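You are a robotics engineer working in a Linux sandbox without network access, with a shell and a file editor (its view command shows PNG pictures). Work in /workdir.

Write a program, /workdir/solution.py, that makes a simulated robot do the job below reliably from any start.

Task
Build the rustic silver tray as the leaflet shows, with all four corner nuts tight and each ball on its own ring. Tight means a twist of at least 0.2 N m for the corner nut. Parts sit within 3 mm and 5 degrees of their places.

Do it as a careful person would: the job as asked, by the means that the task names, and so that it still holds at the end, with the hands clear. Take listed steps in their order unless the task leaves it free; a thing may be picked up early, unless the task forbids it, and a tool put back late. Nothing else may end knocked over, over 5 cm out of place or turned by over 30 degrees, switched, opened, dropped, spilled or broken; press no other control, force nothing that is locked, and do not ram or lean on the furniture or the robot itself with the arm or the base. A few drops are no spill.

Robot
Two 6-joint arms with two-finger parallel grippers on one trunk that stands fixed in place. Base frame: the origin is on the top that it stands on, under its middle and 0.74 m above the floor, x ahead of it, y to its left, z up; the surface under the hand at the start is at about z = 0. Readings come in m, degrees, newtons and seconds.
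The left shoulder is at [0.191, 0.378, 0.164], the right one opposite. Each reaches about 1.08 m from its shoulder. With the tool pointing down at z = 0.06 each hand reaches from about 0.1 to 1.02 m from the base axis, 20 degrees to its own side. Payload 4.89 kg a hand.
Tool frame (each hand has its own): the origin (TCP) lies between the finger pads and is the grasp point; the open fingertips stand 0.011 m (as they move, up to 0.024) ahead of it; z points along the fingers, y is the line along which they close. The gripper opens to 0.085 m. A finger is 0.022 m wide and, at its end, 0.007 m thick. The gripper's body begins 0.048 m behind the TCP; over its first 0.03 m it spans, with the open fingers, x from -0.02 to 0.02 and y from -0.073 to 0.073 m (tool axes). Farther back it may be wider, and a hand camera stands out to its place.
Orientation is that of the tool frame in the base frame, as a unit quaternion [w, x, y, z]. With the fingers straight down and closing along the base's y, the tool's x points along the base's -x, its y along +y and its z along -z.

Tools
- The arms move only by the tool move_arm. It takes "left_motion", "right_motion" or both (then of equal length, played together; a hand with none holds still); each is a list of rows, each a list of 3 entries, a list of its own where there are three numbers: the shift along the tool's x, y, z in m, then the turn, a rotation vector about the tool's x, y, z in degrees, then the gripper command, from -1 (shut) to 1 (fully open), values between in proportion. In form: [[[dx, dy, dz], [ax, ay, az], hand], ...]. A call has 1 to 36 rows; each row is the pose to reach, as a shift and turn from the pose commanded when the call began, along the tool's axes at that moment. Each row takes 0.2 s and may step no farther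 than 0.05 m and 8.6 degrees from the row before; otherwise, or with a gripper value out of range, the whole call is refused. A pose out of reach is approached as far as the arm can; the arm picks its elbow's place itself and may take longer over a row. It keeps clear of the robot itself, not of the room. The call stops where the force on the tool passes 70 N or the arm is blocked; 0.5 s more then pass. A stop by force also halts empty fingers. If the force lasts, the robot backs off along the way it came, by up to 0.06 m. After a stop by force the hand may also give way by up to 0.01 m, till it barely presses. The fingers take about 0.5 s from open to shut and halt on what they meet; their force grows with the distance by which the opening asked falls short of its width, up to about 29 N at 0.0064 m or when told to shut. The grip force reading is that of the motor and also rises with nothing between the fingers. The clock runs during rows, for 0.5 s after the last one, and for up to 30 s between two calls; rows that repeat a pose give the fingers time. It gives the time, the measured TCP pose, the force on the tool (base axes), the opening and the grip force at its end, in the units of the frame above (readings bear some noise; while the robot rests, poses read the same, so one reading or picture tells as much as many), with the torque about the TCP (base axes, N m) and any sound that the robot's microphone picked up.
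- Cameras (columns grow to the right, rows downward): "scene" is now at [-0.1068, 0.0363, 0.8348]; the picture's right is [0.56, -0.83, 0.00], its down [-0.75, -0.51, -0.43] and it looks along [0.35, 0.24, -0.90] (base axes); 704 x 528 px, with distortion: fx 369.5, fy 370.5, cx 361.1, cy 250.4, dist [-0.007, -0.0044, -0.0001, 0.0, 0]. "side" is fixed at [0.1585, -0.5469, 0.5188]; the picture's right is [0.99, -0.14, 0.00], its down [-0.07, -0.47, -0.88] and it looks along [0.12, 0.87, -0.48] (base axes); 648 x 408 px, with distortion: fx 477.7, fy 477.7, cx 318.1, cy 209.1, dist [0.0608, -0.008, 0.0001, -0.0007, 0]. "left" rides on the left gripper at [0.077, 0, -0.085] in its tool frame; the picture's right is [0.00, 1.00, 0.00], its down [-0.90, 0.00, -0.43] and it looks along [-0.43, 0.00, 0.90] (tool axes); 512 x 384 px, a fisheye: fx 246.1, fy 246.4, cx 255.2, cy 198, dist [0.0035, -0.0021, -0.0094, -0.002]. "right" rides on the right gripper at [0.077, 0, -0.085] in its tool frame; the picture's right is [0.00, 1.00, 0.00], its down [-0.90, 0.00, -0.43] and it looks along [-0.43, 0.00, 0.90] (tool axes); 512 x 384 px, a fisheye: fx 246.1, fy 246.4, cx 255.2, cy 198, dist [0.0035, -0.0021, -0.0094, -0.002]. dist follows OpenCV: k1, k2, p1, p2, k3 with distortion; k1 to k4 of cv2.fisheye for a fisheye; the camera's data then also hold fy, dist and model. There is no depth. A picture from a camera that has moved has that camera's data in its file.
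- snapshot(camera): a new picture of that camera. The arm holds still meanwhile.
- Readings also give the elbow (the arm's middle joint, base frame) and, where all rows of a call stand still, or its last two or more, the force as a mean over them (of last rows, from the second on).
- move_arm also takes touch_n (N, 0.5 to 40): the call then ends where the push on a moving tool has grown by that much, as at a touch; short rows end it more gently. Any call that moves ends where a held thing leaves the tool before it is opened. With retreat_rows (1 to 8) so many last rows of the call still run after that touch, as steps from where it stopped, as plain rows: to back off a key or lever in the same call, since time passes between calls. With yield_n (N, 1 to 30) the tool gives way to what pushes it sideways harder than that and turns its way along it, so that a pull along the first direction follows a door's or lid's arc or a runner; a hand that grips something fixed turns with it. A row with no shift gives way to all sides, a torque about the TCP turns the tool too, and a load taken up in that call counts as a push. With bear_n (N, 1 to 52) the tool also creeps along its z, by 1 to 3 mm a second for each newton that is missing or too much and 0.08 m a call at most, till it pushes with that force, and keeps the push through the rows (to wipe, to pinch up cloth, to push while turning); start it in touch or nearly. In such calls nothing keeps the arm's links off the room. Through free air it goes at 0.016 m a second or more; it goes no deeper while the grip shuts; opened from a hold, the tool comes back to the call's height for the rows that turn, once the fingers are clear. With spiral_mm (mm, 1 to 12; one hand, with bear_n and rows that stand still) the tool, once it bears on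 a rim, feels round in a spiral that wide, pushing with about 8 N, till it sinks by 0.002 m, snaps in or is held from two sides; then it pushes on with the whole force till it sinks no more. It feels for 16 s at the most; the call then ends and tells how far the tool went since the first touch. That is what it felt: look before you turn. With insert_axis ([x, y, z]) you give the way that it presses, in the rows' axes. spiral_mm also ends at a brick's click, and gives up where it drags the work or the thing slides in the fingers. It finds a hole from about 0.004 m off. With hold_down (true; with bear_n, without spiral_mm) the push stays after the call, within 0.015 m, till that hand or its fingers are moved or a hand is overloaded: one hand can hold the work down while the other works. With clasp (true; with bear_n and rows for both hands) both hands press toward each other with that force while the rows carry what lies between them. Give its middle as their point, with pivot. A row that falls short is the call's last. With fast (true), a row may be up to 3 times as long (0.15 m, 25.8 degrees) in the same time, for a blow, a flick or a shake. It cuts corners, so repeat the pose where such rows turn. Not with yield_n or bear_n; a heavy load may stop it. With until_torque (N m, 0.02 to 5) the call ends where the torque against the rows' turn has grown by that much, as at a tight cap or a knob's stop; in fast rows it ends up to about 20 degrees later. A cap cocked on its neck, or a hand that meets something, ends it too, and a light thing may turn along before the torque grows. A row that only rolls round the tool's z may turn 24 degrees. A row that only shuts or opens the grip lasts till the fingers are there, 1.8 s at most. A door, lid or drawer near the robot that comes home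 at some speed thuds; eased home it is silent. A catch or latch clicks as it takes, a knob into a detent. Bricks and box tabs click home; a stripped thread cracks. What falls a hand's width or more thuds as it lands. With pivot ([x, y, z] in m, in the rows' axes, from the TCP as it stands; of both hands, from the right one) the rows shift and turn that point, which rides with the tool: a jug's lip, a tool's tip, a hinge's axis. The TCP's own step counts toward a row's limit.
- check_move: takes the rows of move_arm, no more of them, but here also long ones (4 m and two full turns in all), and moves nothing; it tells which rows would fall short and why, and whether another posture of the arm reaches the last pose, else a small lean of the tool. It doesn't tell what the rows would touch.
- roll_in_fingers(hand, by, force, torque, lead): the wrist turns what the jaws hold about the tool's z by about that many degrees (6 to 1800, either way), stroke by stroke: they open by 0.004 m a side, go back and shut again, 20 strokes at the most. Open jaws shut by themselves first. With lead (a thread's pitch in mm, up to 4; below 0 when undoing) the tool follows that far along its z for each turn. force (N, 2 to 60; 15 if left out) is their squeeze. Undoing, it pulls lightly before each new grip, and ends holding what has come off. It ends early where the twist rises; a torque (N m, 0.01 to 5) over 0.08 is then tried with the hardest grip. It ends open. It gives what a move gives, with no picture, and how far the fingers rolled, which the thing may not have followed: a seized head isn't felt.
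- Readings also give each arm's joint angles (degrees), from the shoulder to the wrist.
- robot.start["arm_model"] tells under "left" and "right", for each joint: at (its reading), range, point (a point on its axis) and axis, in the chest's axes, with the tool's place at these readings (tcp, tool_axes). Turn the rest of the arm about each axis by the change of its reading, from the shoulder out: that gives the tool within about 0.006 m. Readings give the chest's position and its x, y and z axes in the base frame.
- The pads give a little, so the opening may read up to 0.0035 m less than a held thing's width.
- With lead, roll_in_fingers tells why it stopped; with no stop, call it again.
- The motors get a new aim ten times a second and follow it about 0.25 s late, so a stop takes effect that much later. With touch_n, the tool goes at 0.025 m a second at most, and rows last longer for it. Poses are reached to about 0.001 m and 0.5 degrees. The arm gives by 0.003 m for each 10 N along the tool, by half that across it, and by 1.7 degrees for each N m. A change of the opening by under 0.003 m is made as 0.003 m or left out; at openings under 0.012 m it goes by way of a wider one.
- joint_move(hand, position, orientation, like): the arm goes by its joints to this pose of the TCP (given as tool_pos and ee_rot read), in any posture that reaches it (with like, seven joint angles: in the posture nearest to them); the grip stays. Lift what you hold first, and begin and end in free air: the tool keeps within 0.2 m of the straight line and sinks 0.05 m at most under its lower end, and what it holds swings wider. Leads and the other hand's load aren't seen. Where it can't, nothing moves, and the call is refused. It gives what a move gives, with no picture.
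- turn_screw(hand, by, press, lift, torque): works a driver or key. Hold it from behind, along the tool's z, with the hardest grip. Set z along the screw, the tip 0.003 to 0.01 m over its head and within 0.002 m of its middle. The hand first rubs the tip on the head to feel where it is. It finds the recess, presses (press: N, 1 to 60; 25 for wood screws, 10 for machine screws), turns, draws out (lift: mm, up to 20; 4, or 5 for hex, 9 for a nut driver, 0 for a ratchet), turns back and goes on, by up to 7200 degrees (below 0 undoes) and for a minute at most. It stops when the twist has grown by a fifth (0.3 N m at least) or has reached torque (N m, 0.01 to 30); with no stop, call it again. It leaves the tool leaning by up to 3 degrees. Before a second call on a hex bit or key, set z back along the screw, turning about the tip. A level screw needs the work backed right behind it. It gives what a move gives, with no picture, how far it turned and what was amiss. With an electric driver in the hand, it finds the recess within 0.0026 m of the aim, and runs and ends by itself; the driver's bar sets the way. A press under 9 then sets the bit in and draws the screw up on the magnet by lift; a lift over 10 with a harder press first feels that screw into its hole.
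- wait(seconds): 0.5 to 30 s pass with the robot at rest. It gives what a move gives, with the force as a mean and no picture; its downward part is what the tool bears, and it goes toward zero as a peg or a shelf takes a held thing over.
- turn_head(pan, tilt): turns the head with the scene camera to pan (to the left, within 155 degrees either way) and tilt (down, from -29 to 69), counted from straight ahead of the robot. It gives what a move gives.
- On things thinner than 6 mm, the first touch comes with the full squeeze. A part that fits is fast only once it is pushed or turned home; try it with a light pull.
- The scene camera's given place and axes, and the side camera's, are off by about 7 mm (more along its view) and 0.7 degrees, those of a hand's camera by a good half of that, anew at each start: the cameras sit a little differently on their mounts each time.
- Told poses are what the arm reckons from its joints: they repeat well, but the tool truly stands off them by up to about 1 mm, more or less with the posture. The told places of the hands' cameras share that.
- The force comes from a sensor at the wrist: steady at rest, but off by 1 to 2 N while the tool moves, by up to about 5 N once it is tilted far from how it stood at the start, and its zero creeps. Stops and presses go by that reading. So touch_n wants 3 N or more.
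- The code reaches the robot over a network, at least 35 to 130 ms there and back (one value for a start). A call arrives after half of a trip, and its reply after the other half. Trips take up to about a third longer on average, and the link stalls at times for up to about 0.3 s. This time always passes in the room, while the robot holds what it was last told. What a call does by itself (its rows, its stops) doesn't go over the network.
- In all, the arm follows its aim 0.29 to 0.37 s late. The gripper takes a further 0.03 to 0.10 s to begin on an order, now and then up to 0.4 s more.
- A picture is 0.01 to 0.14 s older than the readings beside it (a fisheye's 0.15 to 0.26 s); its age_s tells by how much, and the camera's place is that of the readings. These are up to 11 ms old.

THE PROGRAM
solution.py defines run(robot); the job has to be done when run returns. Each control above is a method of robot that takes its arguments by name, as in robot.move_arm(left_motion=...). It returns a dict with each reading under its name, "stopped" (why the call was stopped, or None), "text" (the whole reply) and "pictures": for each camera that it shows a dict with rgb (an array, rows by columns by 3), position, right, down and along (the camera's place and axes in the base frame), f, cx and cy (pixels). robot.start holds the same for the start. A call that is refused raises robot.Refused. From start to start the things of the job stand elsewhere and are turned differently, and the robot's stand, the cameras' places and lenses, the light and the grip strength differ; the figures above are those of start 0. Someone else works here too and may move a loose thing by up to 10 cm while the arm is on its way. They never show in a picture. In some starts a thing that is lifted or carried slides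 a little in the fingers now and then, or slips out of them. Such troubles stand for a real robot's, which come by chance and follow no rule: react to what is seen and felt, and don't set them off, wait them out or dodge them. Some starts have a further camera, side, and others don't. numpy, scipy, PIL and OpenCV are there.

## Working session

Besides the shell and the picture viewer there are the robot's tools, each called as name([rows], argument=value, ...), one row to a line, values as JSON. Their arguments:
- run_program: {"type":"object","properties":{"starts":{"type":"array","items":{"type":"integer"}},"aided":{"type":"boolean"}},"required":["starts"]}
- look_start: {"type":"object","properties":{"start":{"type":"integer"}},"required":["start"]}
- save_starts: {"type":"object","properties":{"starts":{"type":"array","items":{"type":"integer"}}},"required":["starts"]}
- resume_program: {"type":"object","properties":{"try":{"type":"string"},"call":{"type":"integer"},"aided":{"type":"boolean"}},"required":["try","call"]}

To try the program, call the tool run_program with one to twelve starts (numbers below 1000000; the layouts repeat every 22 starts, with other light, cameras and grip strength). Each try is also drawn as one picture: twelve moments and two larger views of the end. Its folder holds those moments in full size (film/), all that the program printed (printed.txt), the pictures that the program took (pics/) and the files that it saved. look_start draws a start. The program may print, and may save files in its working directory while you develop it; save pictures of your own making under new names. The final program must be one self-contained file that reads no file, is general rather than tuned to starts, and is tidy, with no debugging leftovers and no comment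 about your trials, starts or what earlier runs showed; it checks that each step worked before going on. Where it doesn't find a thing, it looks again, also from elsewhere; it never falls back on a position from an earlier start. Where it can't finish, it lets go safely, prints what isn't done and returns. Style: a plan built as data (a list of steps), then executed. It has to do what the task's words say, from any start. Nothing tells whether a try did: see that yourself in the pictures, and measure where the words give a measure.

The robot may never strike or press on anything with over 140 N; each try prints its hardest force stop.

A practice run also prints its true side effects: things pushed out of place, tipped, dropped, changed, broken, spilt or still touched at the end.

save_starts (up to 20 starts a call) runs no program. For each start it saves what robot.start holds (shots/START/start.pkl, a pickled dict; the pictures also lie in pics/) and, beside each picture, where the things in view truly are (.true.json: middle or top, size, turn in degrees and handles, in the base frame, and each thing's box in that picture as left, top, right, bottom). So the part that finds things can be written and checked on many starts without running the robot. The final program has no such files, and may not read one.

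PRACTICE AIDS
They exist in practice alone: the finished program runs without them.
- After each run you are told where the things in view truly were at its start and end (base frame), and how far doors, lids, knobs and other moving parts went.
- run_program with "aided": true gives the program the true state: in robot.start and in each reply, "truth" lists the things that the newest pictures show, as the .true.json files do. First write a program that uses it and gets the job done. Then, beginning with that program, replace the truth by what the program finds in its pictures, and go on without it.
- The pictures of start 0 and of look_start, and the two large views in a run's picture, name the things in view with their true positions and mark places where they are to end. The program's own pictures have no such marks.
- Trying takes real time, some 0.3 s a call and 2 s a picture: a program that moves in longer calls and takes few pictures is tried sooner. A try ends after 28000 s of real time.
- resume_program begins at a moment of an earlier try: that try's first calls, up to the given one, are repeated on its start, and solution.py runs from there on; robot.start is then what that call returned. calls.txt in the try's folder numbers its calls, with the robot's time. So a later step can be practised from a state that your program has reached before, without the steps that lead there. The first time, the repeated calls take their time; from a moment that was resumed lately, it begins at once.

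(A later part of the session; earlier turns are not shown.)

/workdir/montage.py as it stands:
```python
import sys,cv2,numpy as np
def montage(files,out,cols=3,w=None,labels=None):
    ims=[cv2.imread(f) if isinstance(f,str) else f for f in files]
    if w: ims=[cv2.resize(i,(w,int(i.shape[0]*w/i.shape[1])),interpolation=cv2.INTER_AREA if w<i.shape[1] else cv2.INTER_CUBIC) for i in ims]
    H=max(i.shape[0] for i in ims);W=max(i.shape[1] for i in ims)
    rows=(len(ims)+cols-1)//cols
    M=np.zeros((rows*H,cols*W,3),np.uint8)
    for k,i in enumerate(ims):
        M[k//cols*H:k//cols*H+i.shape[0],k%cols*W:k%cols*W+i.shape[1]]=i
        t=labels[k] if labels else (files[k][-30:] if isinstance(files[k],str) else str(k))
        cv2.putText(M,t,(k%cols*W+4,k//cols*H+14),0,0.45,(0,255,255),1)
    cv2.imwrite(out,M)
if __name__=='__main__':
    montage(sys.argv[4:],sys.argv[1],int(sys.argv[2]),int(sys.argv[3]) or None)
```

View /workdir/v/m1.png

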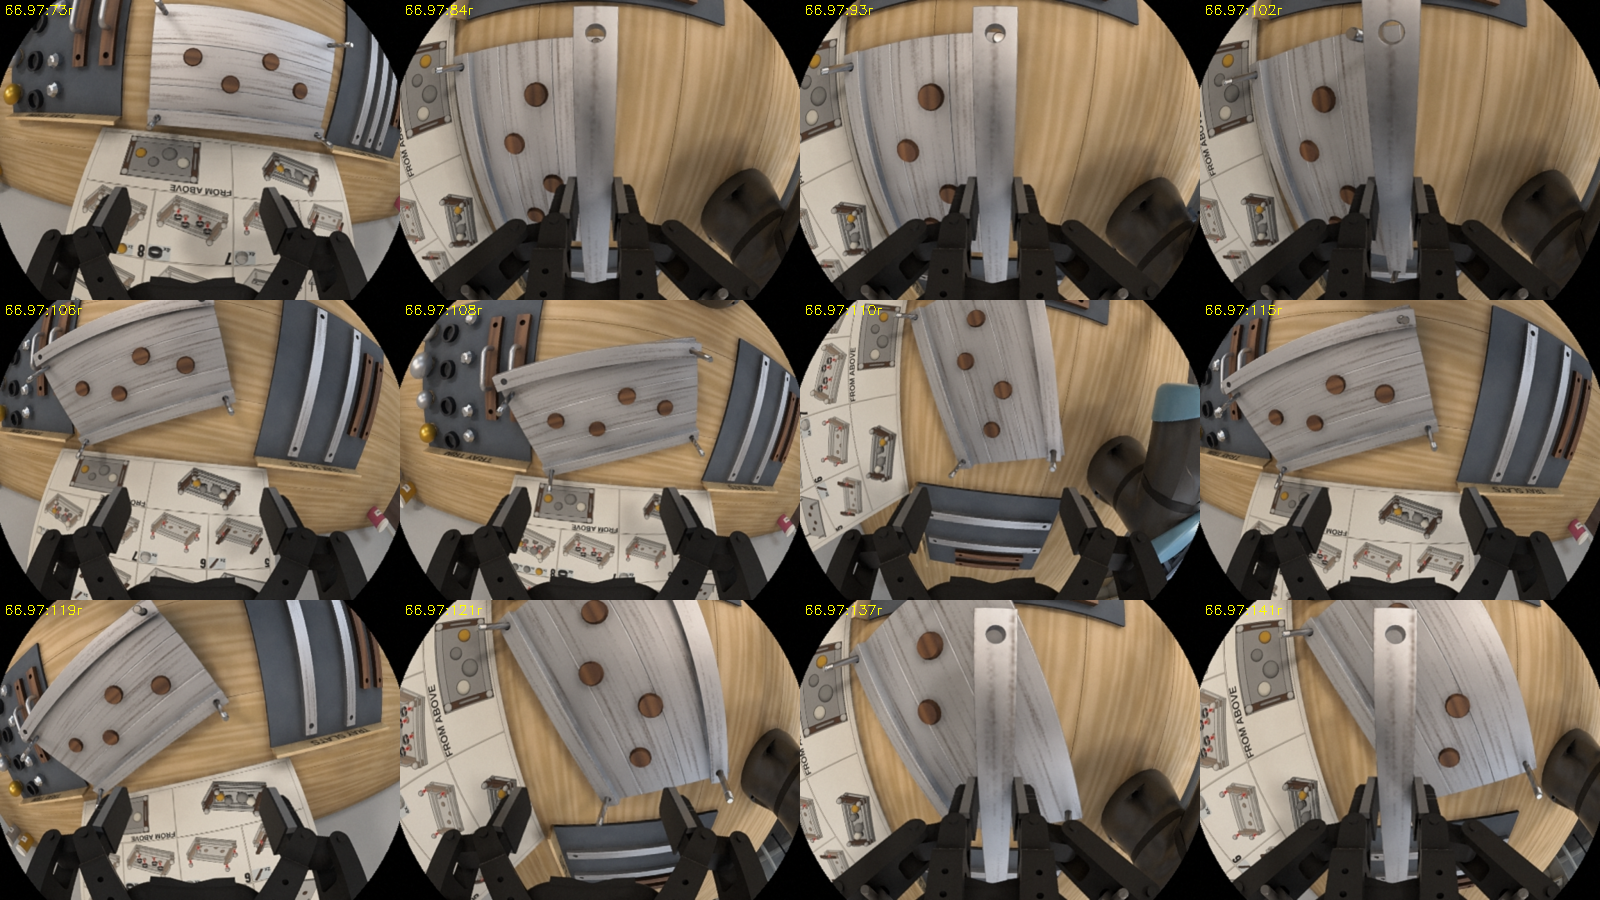

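```bash
cd /workdir; cat devrun.py
```

```text
final_d = c + regain + boards (built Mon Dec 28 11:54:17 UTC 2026)
"""dev wrapper: tracing, state snapshots for resume"""
import sys,pickle,glob,time,traceback,os
import prog as P
from prog import *
np.set_printoptions(precision=2,suppress=True,linewidth=200)
class Proxy:
    def __init__(s,r): s.r=r;s.n=0;s.start=r.start;s.Refused=r.Refused;s.truth=None
    def __getattr__(s,k):
        if k.startswith('__'): raise AttributeError(k)
        f=getattr(s.r,k)
        def g(*a,**kw):
            if time.time()>DEADLINE[0]: raise SystemError('out of real time')
            s.n+=1;r=f(*a,**kw)
            if k=='snapshot': s.truth=r.get('truth');s.truth=s.truth.get('things') if isinstance(s.truth,dict) else s.truth
            if k=='move_arm' and not {'until_torque','touch_n','bear_n'}&set(kw) and len(list(kw.values())[0])==1 and sys._getframe(2).f_code.co_name=='tighten': log('  twist',round(r[list(kw)[0][:-7]+'_moment'][2]-sys._getframe(2).f_locals['zero'],2))
            if 'sound' in r['text'] or 'hear' in r['text']: log('  SOUND',[l for l in r['text'].split('\n') if 'sound' in l or 'hear' in l])
            if 'until_torque' in kw and r['stopped']: log('  torque stop',kw['until_torque'],r['stopped'][:60],r['left_moment'],r['right_moment'])
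            elif r['stopped'] and 'as was asked' not in r['stopped']: log('  STOP',r['stopped'][:150])
            return r
        return g
    def __getstate__(s): return {'n':s.n}
LIMIT=[0];DEADLINE=[1e18];LOG=[];RB=[type("N",(),{"n":0})];FITS=[];View.call=0
def log(*a): LOG.append(f'[{RB[0].n}] '+' '.join(map(str,a)))
def ps(p): return f"({p[0,3]*1e3:.1f},{p[1,3]*1e3:.1f},{p[2,3]*1e3:.1f} y{yaw_of(p):.2f} t{tilt_of(p):.1f})"
def tw(p): return untwist(p)*[1e3,1e3,1e3,1,1,1]
def truth(a):
    T=[t for t in (RB[0].truth or []) if 'centre' in t]
    c=apply(a.load().pose,[0,0,a.held.kind.height/2 if a.held.kind is not HANDLE else .022])
    t=min(T,key=lambda t:np.linalg.norm(t['centre']-c),default=None)
    if t is None or np.linalg.norm(t['centre']-c)>.03: return ''
    return 'TRUE-est %s tilt %s'%(np.round((t['centre']-c)@a.tool[:3,:3]*1e3,1),t.get('tilt'))
def wrapm(cls,name,fn):
    old=getattr(cls,name)
    def new(self,*a,**k):
        r=old(self,*a,**k);fn(self,r,*a,**k);return r
    setattr(cls,name,new)
def looked(s,v): v.call=RB[0].n
wrapm(Arm,'look',looked)
_fit=P.fit
def fit2(thing,views,spread,*a,**k):
    r=_fit(thing,views,spread,*a,**k)
    who=[sys._getframe(i).f_code.co_name for i in range(1,7)]
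    if not {'detect','detect_anywhere'}&set(who):
        for v in views: FITS.append((v.call,v.mount.copy(),v.tool,np.packbits(v.clear),r.kind.name,r.pose,r.score,[(m.kind.name,m.pose) for m in r.marks],next(w for w in who if w not in('refit','<genexpr>','<listcomp>','best_fit'))))
    return r
P.fit=fit2
wrapm(Bench,'survey',lambda s,r:log('survey back %.3f'%s.back,np.round(s.ends,2),ps(s.tray.pose),'\n'+'\n'.join(f'   {k.name}: '+' '.join(f'{ps(t.pose)}{t.score:.2f}' for t in s.loose if t.kind is k) for k in KIT)))
wrapm(Bench,'calibrate',lambda s,r,a:log('calib',a.hand,a.mount*[1e3,1e3,1e3,1,1,1],ps(s.tray.pose),'%.2f'%s.tray.score))
wrapm(Bench,'track',lambda s,r,v,*a:log('  track',r,len(v),ps(s.tray.pose),'%.2f'%s.tray.score))
wrapm(Bench,'note',lambda s,r,*a:s.free_map is not None and log('  note',' '.join(f'{t.kind.name}{ps(t.pose)}{t.score:.2f}' for t in r)))
def bestf(): return max(FITS[-4:],key=lambda f:f[6])
wrapm(Builder,'sighted',lambda s,r,*a:log('  sighted',r,'z %.1f'%(bestf()[5][2,3]*1e3),'t%.1f'%tilt_of(bestf()[5]),'%.2f'%bestf()[6]))
wrapm(Bench,'find_tray',lambda s,r,a:log('  find_tray',ps(s.tray.pose),'%.2f'%s.tray.score))
wrapm(Builder,'nest',lambda s,r,a,p:log('  nest',r,'%.1f'%(s.above(a,p)*1e3)))
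wrapm(Builder,'regain',lambda s,r,k:s.route is not None and log('  regain',r))
_tr=Arm.travel
def trv(s,g,h=.2):
    if s.held: log('  carry',h)
    _tr(s,g,h)
Arm.travel=trv
wrapm(Builder,'floor_path',lambda s,r:log('path',len(r),ps(r[0]),ps(r[-1]),'strain %.2f -> %.2f'%(s.post_strain(r[0]),s.post_strain(r[-1]))))
wrapm(Builder,'choose',lambda s,r,k,p:log('choose',k.name,r[0].arm.hand,'cost %.2f'%r[0].cost,ps(r[0].thing.pose),'tool',ps(r[0].taking()),'->' if r[1] else 'RELAY '+r[0].thing.kind.name,ps(r[0].goal@r[0].grip)))
wrapm(Builder,'examine',lambda s,r,ro:log('  examine',r,ps(ro.thing.pose),'%.2f'%ro.thing.score))
wrapm(Builder,'inspect',lambda s,r,a:log('  held',tw(a.held.pose@turn(x=180)),'%.2f'%a.held.score,'gap',a.gap,truth(a)))
wrapm(Builder,'press_home',lambda s,r,a,p,w:log('  pressed',r,'%.1f'%(s.above(a,p)*1e3),'misfit %.2f'%(1e3*_mis(a.load(),s.tray.pose@p))))
wrapm(Arm,'lower',lambda s,r,g,*a:r and log('  touch',ps(s.tool),'dz %.1f'%(1e3*(s.tool[2,3]-g[2,3]))))
def hz(a): return 'held z %.1f'%(1e3*(a.tool@a.held.pose)[2,3]) if a.held else ''
def ft(a): return f"grip {a.readings[a.hand+'_gripper_force']} F{np.array(a.readings[a.hand+'_wrist_force'])} M{np.array(a.readings[a.hand+'_moment'])} gap {a.gap}"
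wrapm(Arm,'feel_round',lambda s,r,*a:log('  bear',hz(s),ft(s)))
wrapm(Builder,'slip_on',lambda s,r,a,p:log('  slip_on',r,hz(a),ft(a)))
wrapm(Builder,'screw',lambda s,r,a,p:log('  screwed',hz(a),ft(a)))
_mis=P.misfit
def mis(t,p):
    r=_mis(t,p)
    if sys._getframe(1).f_code.co_name in('line_up','confirm','sighted'): log('  misfit %.2f'%(r*1e3),sys._getframe(1).f_code.co_name,'%.2f'%t.score,tw(inverse(p)@t.pose))
    return r
P.misfit=mis
KINDS={k.name+("%d"%k.tip if k.tip>90 else ""):k for k in [*vars(P).values(),*TOPPLED] if isinstance(k,Kind)}
KINDS.update({k.upright.name+" on its side":k for k in TOPPLED if k.tip==90})
P.Kind.__reduce__=lambda k:(kind_named,(k.name+("%d"%k.tip if k.tip>90 else ""),))
def kind_named(n): return KINDS[n]
def near(p,r=.2):
    return '; '.join('%s(%.0f,%.0f,%.0f y%s t%s)'%(t.get('name','')[:12],*np.array(t['centre'])*1e3,t.get('yaw'),t.get('tilt')) for t in (RB[0].truth or []) if 'centre' in t and np.linalg.norm(np.array(t['centre'][:2])-p)<r and (t.get('tilt') or 0)>3)
wrapm(Bench,'look_round',lambda s,r,a,k,p:log('  looked round',k.name,np.round(p*1e3),'missing',s.missing(k),'TILTED',near(p,.3)))
wrapm(Bench,"search",lambda s,r,k,p:log('  searched',k.name,'missing',s.missing(k)))
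wrapm(Builder,'drag',lambda s,r,t:log('  dragged',[x.kind.name+ps(x.pose) for x in t]))
def saboteur(robot,odds):
    import zlib
    rng=np.random.default_rng(zlib.crc32(robot.start['pictures']['left']['rgb'].tobytes())+odds.get('seed',0));st={'held':False,'n':-1}
    old=Arm.follow
    def follow(a,path):
        if a.held is None: st['held']=False;return old(a,path)
        if not st['held'] or sys._getframe(2).f_code.co_name=='grasp':
            st['held']=True;st['n']=rng.choice(3,p=odds.get('when',[.35,.55,.1])) if rng.random()<odds.get(a.held.kind.shape,0) else -1
        st['n']-=1
        if st['n']!=-1 or sys._getframe(2).f_code.co_name=='screw': return old(a,path)
        k=rng.integers(len(path));path=(path+[path[-1]]*2)[:k+3]
        a.play(path,[0.0]*(k+1)+[a.held.kind.width+.012]*2);a.set_opening(0.0);log('  SABOTAGE',a.held.kind.name,ps(a.load().pose))
        raise Trouble('slipped (sabotage)')
    Arm.follow=follow
def go(robot,resume=None,stop=None,hook=None,sabotage=None,minutes=None):
    if minutes: DEADLINE[0]=time.time()+60*minutes
    if sabotage: saboteur(robot,sabotage)
    rb=RB[0]=Proxy(robot);plan=make_plan();first=0
    said=[]
    def say(*a):
        log('##',*a)
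        if ': ' in a[0]:
            'sabotage' in a[0] or print(rb.n,a[0][:70]);said.append(a[0])
            if said.count(a[0])>=(LIMIT[0] or (2 if "no loose" in a[0] else 4)) and 'slipped' not in a[0]: raise SystemError('repeated trouble')
    P.print=say
    if resume:
        first=resume[1];b=pickle.load(open(glob.glob(f'/workdir/runs/{resume[0]}*/state{first}.pkl')[0],'rb'));rb.n=b.arms[0].robot.n
        for a in b.arms: a.robot=rb
        b.arms[0].readings.update({k:v for k,v in robot.start.items() if k in b.arms[0].readings})
    else: b=Builder(rb)
    t0=time.time()
    try:
        if hook: hook(b)
        for i,st in list(enumerate(plan))[first:stop]:
            log('== step',i,st.title,'clock',b.arms[0].readings['clock'],'real %.0f'%(time.time()-t0))
            if not carry_out(b,st): print('FAILED at',i,st.title);break
            b.arms[0].readings.pop('pictures',None)
            pickle.dump(b,open(f'state{i+1}.pkl','wb'))
    except SystemError as e: print(e)
    except Exception: print(traceback.format_exc()[-1500:])
    finally:
        print('real %.0f'%(time.time()-t0));open('log.txt','w').write('\n'.join(LOG));pickle.dump(FITS,open('fits.pkl','wb'))
Builder.fallen=None
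wrapm(Arm,'is_anchored',lambda s,r:log('  anchored',r,'free %.1f'%s.free_weight,ft(s)))
Arm.free_weight=0.0
Bench.surveys=0
```

```bash
cd /workdir && cat > solution.py <<'E'
import numpy as np
def run(robot):
    s=robot.start
    print({k:v for k,v in s.items() if k.startswith('left_') and k[5:9] in('tool','wris','mome','fing','grip')},s.get('stopped'))
    r=robot.snapshot(camera='left');robot.snapshot(camera='side')
    T=r['truth'];T=T.get('things') if isinstance(T,dict) else T
    for t in T:
        if 'centre' in t and ('floor' in t['name'] or 'long' in t['name']) and t['centre'][1]<.45: print(t['name'],t['centre'],t.get('yaw'),t.get('tilt'))
E
```

```text
(no output)
```

resume_program(try="066_start97", call=93, aided=true)

```text
start 97: the program ran to its end; ended at 255 s after 2 calls; force stops 0; side effects: tray long2 is still touched; picture: runs/067_start97/film.png
truly, at the start (base frame, m): plank floor middle [0.306, 0.329, 0.035], turned -83.0 degrees; long slat middle [0.318, 0.53, 0.014], turned 0.0 degrees; long slat middle [0.318, 0.576, 0.014], turned 0.0 degrees; long slat middle [0.318, 0.622, 0.014], turned 0.0 degrees; long slat middle [0.318, 0.668, 0.014], turned 0.0 degrees; short slat middle [0.303, 0.714, 0.014], turned 0.0 degrees; short slat middle [0.303, 0.76, 0.014], turned 0.0 degrees; tray handle middle [0.303, 0.132, 0.03], turned 0.0 degrees; tray handle middle [0.303, 0.082, 0.03], turned 0.0 degrees; ball ring middle [0.226, -0.029, 0.016], turned -90.0 degrees; white plastered ball middle [0.208, -0.093, 0.033], turned -90.0 degrees; ball ring middle [0.299, -0.029, 0.016], turned -90.0 degrees; large silver ball middle [0.281, -0.093, 0.039], turned -90.0 degrees; ball ring middle [0.372, -0.029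, 0.016], turned -90.0 degrees; small silver ball middle [0.354, -0.093, 0.029], turned -90.0 degrees; ball ring middle [0.445, -0.029, 0.016], turned -90.0 degrees
truly, at the end (base frame, m): plank floor middle [0.385, 0.339, 0.035], turned -88.0 degrees; long slat middle [0.46, 0.342, 0.018], turned 92.0 degrees; long slat middle [0.318, 0.576, 0.014], turned 0.0 degrees; long slat middle [0.312, 0.337, 0.082], turned 92.0 degrees; long slat middle [0.318, 0.668, 0.014], turned 0.0 degrees; short slat middle [0.303, 0.714, 0.014], turned 0.0 degrees; short slat middle [0.303, 0.76, 0.014], turned 0.0 degrees; tray handle middle [0.303, 0.132, 0.03], turned 0.0 degrees; tray handle middle [0.303, 0.082, 0.03], turned 0.0 degrees; ball ring middle [0.226, -0.029, 0.016], turned -90.0 degrees; white plastered ball middle [0.208, -0.093, 0.033], turned -90.0 degrees; ball ring middle [0.299, -0.029, 0.016], turned -90.0 degrees; large silver ball middle [0.281, -0.093, 0.039], turned -90.0 degrees; ball ring middle [0.372, -0.029, 0.016], turned -90.0 degrees; small silver ball middle [0.354, -0.093, 0.029], turned -90.0 degrees; ball ring middle [0.445, -0.029, 0.016], turned -90.0 degrees
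{'left_tool_pos': [0.3125, 0.3064, 0.1025], 'left_wrist_force': [0.3, 0.1, 0.3], 'left_moment': [-0.03, 0.04, 0.02], 'left_finger_gap': 0.022, 'left_gripper_force': 27.8} None
plank floor [0.385, 0.339, 0.035] -88.0 0
long slat [0.46, 0.342, 0.018] 92.0 0
long slat [0.312, 0.337, 0.082] 92.0 0
```

resume_program(try="066_start97", call=99, aided=true)

```text
start 97: the program ran to its end; ended at 275 s after 2 calls; force stops 0; side effects: tray long2 is still touched; picture: runs/068_start97/film.png
truly, at the start (base frame, m): plank floor middle [0.306, 0.329, 0.035], turned -83.0 degrees; long slat middle [0.318, 0.53, 0.014], turned 0.0 degrees; long slat middle [0.318, 0.576, 0.014], turned 0.0 degrees; long slat middle [0.318, 0.622, 0.014], turned 0.0 degrees; long slat middle [0.318, 0.668, 0.014], turned 0.0 degrees; short slat middle [0.303, 0.714, 0.014], turned 0.0 degrees; short slat middle [0.303, 0.76, 0.014], turned 0.0 degrees; tray handle middle [0.303, 0.132, 0.03], turned 0.0 degrees; tray handle middle [0.303, 0.082, 0.03], turned 0.0 degrees; ball ring middle [0.226, -0.029, 0.016], turned -90.0 degrees; white plastered ball middle [0.208, -0.093, 0.033], turned -90.0 degrees; ball ring middle [0.299, -0.029, 0.016], turned -90.0 degrees; large silver ball middle [0.281, -0.093, 0.039], turned -90.0 degrees; ball ring middle [0.372, -0.029, 0.016], turned -90.0 degrees; small silver ball middle [0.354, -0.093, 0.029], turned -90.0 degrees; ball ring middle [0.445, -0.029, 0.016], turned -90.0 degrees
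truly, at the end (base frame, m): plank floor middle [0.386, 0.338, 0.035], turned -88.0 degrees; long slat middle [0.461, 0.341, 0.018], turned 92.0 degrees; long slat middle [0.318, 0.576, 0.014], turned 0.0 degrees; long slat middle [0.312, 0.336, 0.056], turned 92.0 degrees; long slat middle [0.318, 0.668, 0.014], turned 0.0 degrees; short slat middle [0.303, 0.714, 0.014], turned 0.0 degrees; short slat middle [0.303, 0.76, 0.014], turned 0.0 degrees; tray handle middle [0.303, 0.132, 0.03], turned 0.0 degrees; tray handle middle [0.303, 0.082, 0.03], turned 0.0 degrees; ball ring middle [0.226, -0.029, 0.016], turned -90.0 degrees; white plastered ball middle [0.208, -0.093, 0.033], turned -90.0 degrees; ball ring middle [0.299, -0.029, 0.016], turned -90.0 degrees; large silver ball middle [0.281, -0.093, 0.039], turned -90.0 degrees; ball ring middle [0.372, -0.029, 0.016], turned -90.0 degrees; small silver ball middle [0.354, -0.093, 0.029], turned -90.0 degrees; ball ring middle [0.445, -0.029, 0.016], turned -90.0 degrees
{'left_tool_pos': [0.3131, 0.3065, 0.08], 'left_wrist_force': [0.7, 1.0, 1.0], 'left_moment': [-0.09, 0.04, 0.02], 'left_finger_gap': 0.022, 'left_gripper_force': 27.5} stopped in row 2 (left hand): the force on the tool changed by as much as was asked; the commanded pose now lies on the row's line, as far along as the tool got
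plank floor [0.386, 0.338, 0.035] -88.0 0
long slat [0.461, 0.341, 0.018] 92.0 0
long slat [0.312, 0.336, 0.056] 92.0 9
```

```bash
cd /workdir && grep -c "slip_on True" runs/0[4-6]*/log.txt | awk -F: '{s+=$2} END{print "slip_on True",s}'; grep -n "slip_on False" runs/0[3-6]*/log.txt | cut -c1-170; grep -n "def measure_held" -A32 src/2_vision.py; ./st.sh "stop=4,minutes=12"
```

```text
slip_on True 279
runs/030_start17/log.txt:58:[100]   slip_on False held z 23.0 grip 19.8 F[ 0.4 -0.4  0.5] M[ 0.05  0.08 -0.01] gap 0.0218
runs/030_start17/log.txt:72:[113]   slip_on False held z 22.2 grip 19.4 F[ 0.2 -0.4  0.3] M[ 0.12 -0.02 -0.04] gap 0.0218
runs/030_start2/log.txt:54:[96]   slip_on False held z 68.2 grip 40.2 F[0.1 0.2 3.6] M[-0.17 -0.19  0.  ] gap 0.0219
runs/030_start2/log.txt:65:[106]   slip_on False held z 64.9 grip 40.0 F[-0.1  0.8  3.7] M[-0.23 -0.18  0.  ] gap 0.0219
runs/030_start4/log.txt:39:[74]   slip_on False held z 50.7 grip 25.4 F[ 0.4  0.1 -0.1] M[ 0.08 -0.02  0.01] gap 0.0221
runs/030_start4/log.txt:52:[87]   slip_on False held z 50.4 grip 25.8 F[ 1.2 -0.2 -0.4] M[0.07 0.14 0.03] gap 0.0221
runs/032_start37/log.txt:154:[244]   slip_on False held z 54.4 grip 39.1 F[0.3 1.1 1.5] M[-0.22  0.01 -0.01] gap 0.022
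runs/032_start37/log.txt:167:[256]   slip_on False held z 54.6 grip 39.3 F[0.3 0.7 1.7] M[-0.07  0.01  0.  ] gap 0.022
runs/035_start45/log.txt:172:[263]   slip_on False held z 60.5 grip 26.0 F[-0.6 -1.2  0.9] M[ 0.03 -0.14 -0.07] gap 0.0221
runs/046_start67/log.txt:172:[255]   slip_on False held z 54.2 grip 31.7 F[ 0.5 -0.4  0.6] M[ 0.02 -0.05  0.02] gap 0.0221
runs/046_start67/log.txt:185:[268]   slip_on False held z 54.1 grip 31.9 F[-0.2 -0.5  1.1] M[ 0.05 -0.1  -0.01] gap 0.0221
runs/064_start93/log.txt:105:[197]   slip_on False held z 23.8 grip 39.9 F[ 0.1 -0.7 -0.4] M[ 0.1  -0.01  0.01] gap 0.0221
runs/064_start93/log.txt:118:[210]   slip_on False held z 23.4 grip 40.1 F[ 0.1 -1.1 -0.1] M[ 0.12 -0.02 -0.04] gap 0.0221
runs/064_start99/log.txt:165:[321]   slip_on False held z 50.7 grip 28.0 F[1.1 0.4 0.9] M[ 0.04  0.12 -0.01] gap 0.022
runs/064_start99/log.txt:178:[334]   slip_on False held z 50.5 grip 27.9 F[1.8 0.2 1.3] M[ 0.11  0.2  -0.02] gap 0.022
runs/065_start102/log.txt:165:[363]   slip_on False held z 24.5 grip 31.6 F[0.4 0.3 0.9] M[-0.07 -0.03  0.01] gap 0.0218
runs/065_start102/log.txt:184:[384]   slip_on False held z 24.1 grip 31.7 F[0.5 0.3 1.3] M[0.   0.01 0.  ] gap 0.0218
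runs/065_start93/log.txt:168:[322]   slip_on False held z 48.1 grip 39.9 F[-0.3 -1.3  0.9] M[ 0.23 -0.04 -0.05] gap 0.0221
runs/065_start93/log.txt:181:[334]   slip_on False held z 47.9 grip 39.6 F[-0.5 -1.1  0.6] M[ 0.19 -0.07 -0.07] gap 0.0221
383:def measure_held(thing, view):
384-    """A part in the fingers, fitted freely when it is first seen there, and later only if it has slid."""
385-    kind = thing.kind
386-    if not thing.score:
387-        spread = [0.003, 0.001, 0, 0, 0, 0 if is_round(kind) else 0.2]
388-        thing = fit(thing, [view], spread)
389-        if kind.shape == 'slat' and thing.score < 0.5:
390-            moved = fit(moved_lengthwise(thing, [view], 0.1), [view], spread)
391-            thing = moved if moved.score > 0.5 else thing
392-    slid = fit(thing, [view], [0.004, 0, 0.004 * is_round(kind), 0, 0, 0], (10, 6, 4, 2, 2))
393-    way = np.linalg.norm(slid.pose[:3, 3] - thing.pose[:3, 3])
394-    return slid if way > 0.0015 and slid.score > match(thing, [view]) + 0.08 else thing
395-
396-
397-def detect_anywhere(views, kind, middle, radius):
398-    """All that several views show of a kind near a spot, on the bench or propped up by other things."""
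399-    long, found = kind.length > 0.1, []
400-    spread = [0.01, 0.01, 0.015, 0, 8 * long, 0 if is_round(kind) else 5]
401-    pitches = [turn(y=pitch) for pitch in ((0, -12, 12) if long else (0,))]
402-    for index, z in itertools.product(range(len(views)), (MAT_TOP, 0.03, 0.055)):
403-        for guess in likely(views[index], kind, shift(*middle, z), radius, 4):
404-            guess = best_fit(guess, pitches, [views[index], views[index - 1]], spread, (12, 8, 4, 2))
405-            if long:
406-                guess = moved_lengthwise(guess, [views[index]], 0.03)
407-            if guess.score > 0.25 and not any(overlap(guess, other) and other.score > guess.score for other in found):
408-                guess = measure(guess, views)
409-                found.append(replace(guess, score=np.mean(sorted(view.rate(guess) for view in views)[1:])))
410-    return distinct(filter(sure, found))
```

run_program(starts=[97], aided=true)

```text
start 97: the program ran to its end; ended at 247 s after 98 calls; force stops 0; side effects: none; picture: runs/069_start97/film.png
truly, at the start (base frame, m): plank floor middle [0.306, 0.329, 0.035], turned -83.0 degrees; long slat middle [0.318, 0.53, 0.014], turned 0.0 degrees; long slat middle [0.318, 0.576, 0.014], turned 0.0 degrees; long slat middle [0.318, 0.622, 0.014], turned 0.0 degrees; long slat middle [0.318, 0.668, 0.014], turned 0.0 degrees; short slat middle [0.303, 0.714, 0.014], turned 0.0 degrees; short slat middle [0.303, 0.76, 0.014], turned 0.0 degrees; tray handle middle [0.303, 0.132, 0.03], turned 0.0 degrees; tray handle middle [0.303, 0.082, 0.03], turned 0.0 degrees; ball ring middle [0.226, -0.029, 0.016], turned -90.0 degrees; white plastered ball middle [0.208, -0.093, 0.033], turned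 -90.0 degrees; ball ring middle [0.299, -0.029, 0.016], turned -90.0 degrees; large silver ball middle [0.281, -0.093, 0.039], turned -90.0 degrees; ball ring middle [0.372, -0.029, 0.016], turned -90.0 degrees; small silver ball middle [0.354, -0.093, 0.029], turned -90.0 degrees; ball ring middle [0.445, -0.029, 0.016], turned -90.0 degrees
truly, at the end (base frame, m): plank floor middle [0.367, 0.33, 0.035], turned -93.0 degrees; long slat middle [0.318, 0.53, 0.014], turned 0.0 degrees; long slat middle [0.318, 0.576, 0.014], turned 0.0 degrees; long slat middle [0.442, 0.326, 0.018], turned 87.0 degrees; long slat middle [0.292, 0.334, 0.018], turned 87.0 degrees; short slat middle [0.303, 0.714, 0.014], turned 0.0 degrees; short slat middle [0.303, 0.76, 0.014], turned 0.0 degrees; tray handle middle [0.303, 0.132, 0.03], turned 0.0 degrees; tray handle middle [0.303, 0.082, 0.03], turned 0.0 degrees; ball ring middle [0.226, -0.029, 0.016], turned -90.0 degrees; white plastered ball middle [0.208, -0.093, 0.033], turned -90.0 degrees; ball ring middle [0.299, -0.029, 0.016], turned -90.0 degrees; large silver ball middle [0.281, -0.093, 0.039], turned -90.0 degrees; ball ring middle [0.372, -0.029, 0.016], turned -90.0 degrees; small silver ball middle [0.354, -0.093, 0.029], turned -90.0 degrees; ball ring middle [0.445, -0.029, 0.016], turned -90.0 degrees
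real 133
```

```bash
cd /workdir && cat off.py | head -50; grep -n "calib\|misfit\|held \[" runs/069_start97/log.txt | cut -c1-170; sed -n 160,200p runs/046_start67/log.txt | grep -v "track True" | cut -c1-170
```

```text
"""offline helpers"""
import json,glob,cv2,numpy as np
from prog import *
import prog as P
from dev import loadpic
from montage import montage
np.set_printoptions(precision=2,suppress=True,linewidth=200)
c,s=np.cos(np.radians(25.57)),np.sin(np.radians(25.57))
CAM=np.eye(4);CAM[:3,:3]=np.array([[0,1,0],[-c,0,-s],[-s,0,c]]).T;CAM[:3,3]=[.077,0,-.085]
def mkview(f,gap=0.085,mount=None):
    p=loadpic(f);T=np.eye(4);T[:3,:3]=np.array([p['right'],p['down'],p['along']]).T;T[:3,3]=p['position']
    return View(p,T@inverse(CAM),gap,np.zeros(6) if mount is None else mount)
def pics(run): return [f for f in sorted(glob.glob(f'runs/{run}/pics/*.png'),key=lambda f:int(f.split('/')[-1].split('_')[0])) if '/000_' not in f]
def draw(v,things,k=2,mask=True,label=True):
    im=cv2.resize(v.lens['rgb'][...,::-1],None,fx=k,fy=k,interpolation=cv2.INTER_CUBIC)
    if mask:
        cs,_=cv2.findContours(cv2.resize(v.clear,None,fx=k,fy=k,interpolation=0),cv2.RETR_LIST,cv2.CHAIN_APPROX_SIMPLE);cv2.drawContours(im,cs,-1,(255,128,0),1)
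    for t in things:
        for p,_,_ in v.outline(t):
            for u in (v.project(apply(t.pose,p))+.5)*k-.5: cv2.circle(im,(int(round(u[0])),int(round(u[1]))),1 if k>2 else 0,(0,0,255),-1)
        u=v.project(t.pose[:3,3])*k
        if label: cv2.putText(im,f'{t.kind.name[:5]} {t.score:.2f}',(int(u[0])-25,int(u[1])),0,0.4,(0,255,0),1)
    return im
ALL=[FLOOR,LONG_SLAT,SHORT_SLAT,HANDLE,NUT,RING,WHITE_BALL,LARGE_BALL,SMALL_BALL,GOLD_BALL]
2:[28] calib right [ 1.72 -4.12 -9.95  0.02  0.36  0.05] (305.9,329.0,0.0 y-83.33 t0.0) 0.93
3:[38] calib left [ 2.8   0.86  0.87  0.03  0.3  -0.14] (306.0,330.1,0.0 y-83.21 t0.0) 0.93
26:[59]   held [-45.86   1.29  25.66   0.     0.    -0.01] 0.94 gap 0.022 TRUE-est [-0.  -0.9  0.5] tilt 0
28:[61]   held [-45.86   1.29  25.66   0.     0.    -0.01] 0.94 gap 0.022 TRUE-est [ 0.6 -1.6  0.8] tilt 1
30:[64]   held [-45.86   1.29  25.66   0.     0.    -0.01] 0.94 gap 0.022 TRUE-est [ 0.7 -1.5  1.4] tilt 1
32:[64]   misfit 0.65 line_up 0.94 [-0.41 -0.24 65.44  0.   -0.   -0.12]
37:[74]   misfit 0.66 sighted 0.77 [-0.08  0.27  0.05 -0.   -0.1  -0.18]
43:[84]   held [-45.07   0.98  25.66  -0.     0.     0.06] 0.92 gap 0.022 TRUE-est [ 0.6 -1.   1.4] tilt 0
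45:[86]   held [-45.07   0.98  25.66  -0.     0.     0.06] 0.92 gap 0.022 TRUE-est [ 0.8 -1.2  1.4] tilt 1
47:[88]   held [-45.07   0.98  25.66  -0.     0.     0.06] 0.92 gap 0.022 TRUE-est [ 0.7 -1.   0.8] tilt 1
49:[88]   misfit 0.43 line_up 0.92 [-0.06 -0.2  64.84  0.32  0.01  0.1 ]
54:[98]   misfit 1.05 sighted 0.72 [ 0.38 -0.87  0.93 -0.    0.03  0.05]
[244]   carry 0.13
[246]   held [-0.21  0.37 26.24 -0.    0.    0.15] 0.73 gap 0.0221 TRUE-est [ 0.9 -0.7  6.6] tilt 0
[248]   held [-0.21  0.37 26.24 -0.    0.    0.15] 0.73 gap 0.0221 TRUE-est [-0.2 -0.6  6.7] tilt 0
[248]   misfit 0.12 line_up 0.73 [ 0.04 -0.04 28.66 -0.11 -0.12  0.06]
[250]   bear held z 54.3 grip 31.2 F[-0.5  0.1  3.7] M[-0.02 -0.01  0.04] gap 0.0221
[251]   touch (371.1,207.7,80.5 y-5.73 t0.2) dz 9.3
[252]   bear held z 54.2 grip 31.5 F[-0.6  0.   3.7] M[ 0.02 -0.01  0.02] gap 0.0221
[253]   touch (371.1,207.6,80.5 y-5.73 t0.2) dz 9.3
[254]   bear held z 54.2 grip 31.3 F[0.8 0.4 3.8] M[0.04 0.02 0.03] gap 0.0221
[255]   touch (370.8,207.4,80.4 y-5.73 t0.2) dz 9.2
[255]   slip_on False held z 54.2 grip 31.7 F[ 0.5 -0.4  0.6] M[ 0.02 -0.05  0.02] gap 0.0221
[256]   carry 0.13
[258]   held [-0.21  0.37 26.24 -0.    0.    0.15] 0.73 gap 0.0221 TRUE-est [ 0.7 -0.3  6.7] tilt 0
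[261]   held [-0.21  0.37 26.24 -0.   -0.    0.15] 0.73 gap 0.0221 TRUE-est [ 1.  -0.4  6.5] tilt 0
[261]   misfit 0.51 line_up 0.73 [-0.47  0.06 28.46 -0.02  0.46 -0.11]
[263]   bear held z 54.2 grip 31.8 F[-0.1 -0.5  3.3] M[0.1  0.24 0.07] gap 0.0221
[264]   touch (371.1,206.9,80.4 y-5.62 t0.1) dz 9.2
[265]   bear held z 54.1 grip 32.2 F[0.2 0.2 4. ] M[-0.02 -0.01  0.02] gap 0.0221
[266]   touch (371.6,206.9,80.3 y-5.62 t0.2) dz 9.1
[267]   bear held z 54.1 grip 31.4 F[-0.6 -0.3  3.7] M[ 0.05 -0.04  0.01] gap 0.0221
[268]   touch (371.2,207.2,80.3 y-5.62 t0.1) dz 9.1
[268]   slip_on False held z 54.1 grip 31.9 F[-0.2 -0.5  1.1] M[ 0.05 -0.1  -0.01] gap 0.0221
[268] ## layer 4: handle 2: the handle does not go down to its place
[269]   carry 0.13
[271]   touch (303.9,131.7,40.2 y0.34 t0.3) dz 11.6
[278]   sighted False z 36.1 t0.3 0.23
[278] choose handle right cost 1.91 (304.2,132.1,14.0 y-179.80 t0.3) tool (304.1,132.1,39.7 y0.20 t0.2) -> (372.0,207.3,73.7 y174.29 t0.0)
[285]   examine True (303.7,131.2,8.9 y-179.58 t0.3) 0.81
[290]   held [-0.13 -0.13 25.75  0.   -0.    0.  ] 0.72 gap 0.0221 TRUE-est [ 0.6 -0.3  0.5] tilt 0
[290]   carry 0.13
[292]   held [-0.13 -0.13 25.75  0.    0.    0.  ] 0.72 gap 0.0221 TRUE-est [ 0.7 -0.3  3.8] tilt 0
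[294]   held [-0.13 -0.13 25.75  0.    0.    0.  ] 0.72 gap 0.0221 TRUE-est [ 0.2 -0.   4.5] tilt 0
[294]   misfit 0.45 line_up 0.72 [-0.36 -0.15 29.45 -0.24  0.22  0.09]
[296]   bear held z 52.2 grip 32.3 F[1.  1.3 3.1] M[-0.12 -0.09  0.01] gap 0.0221
```

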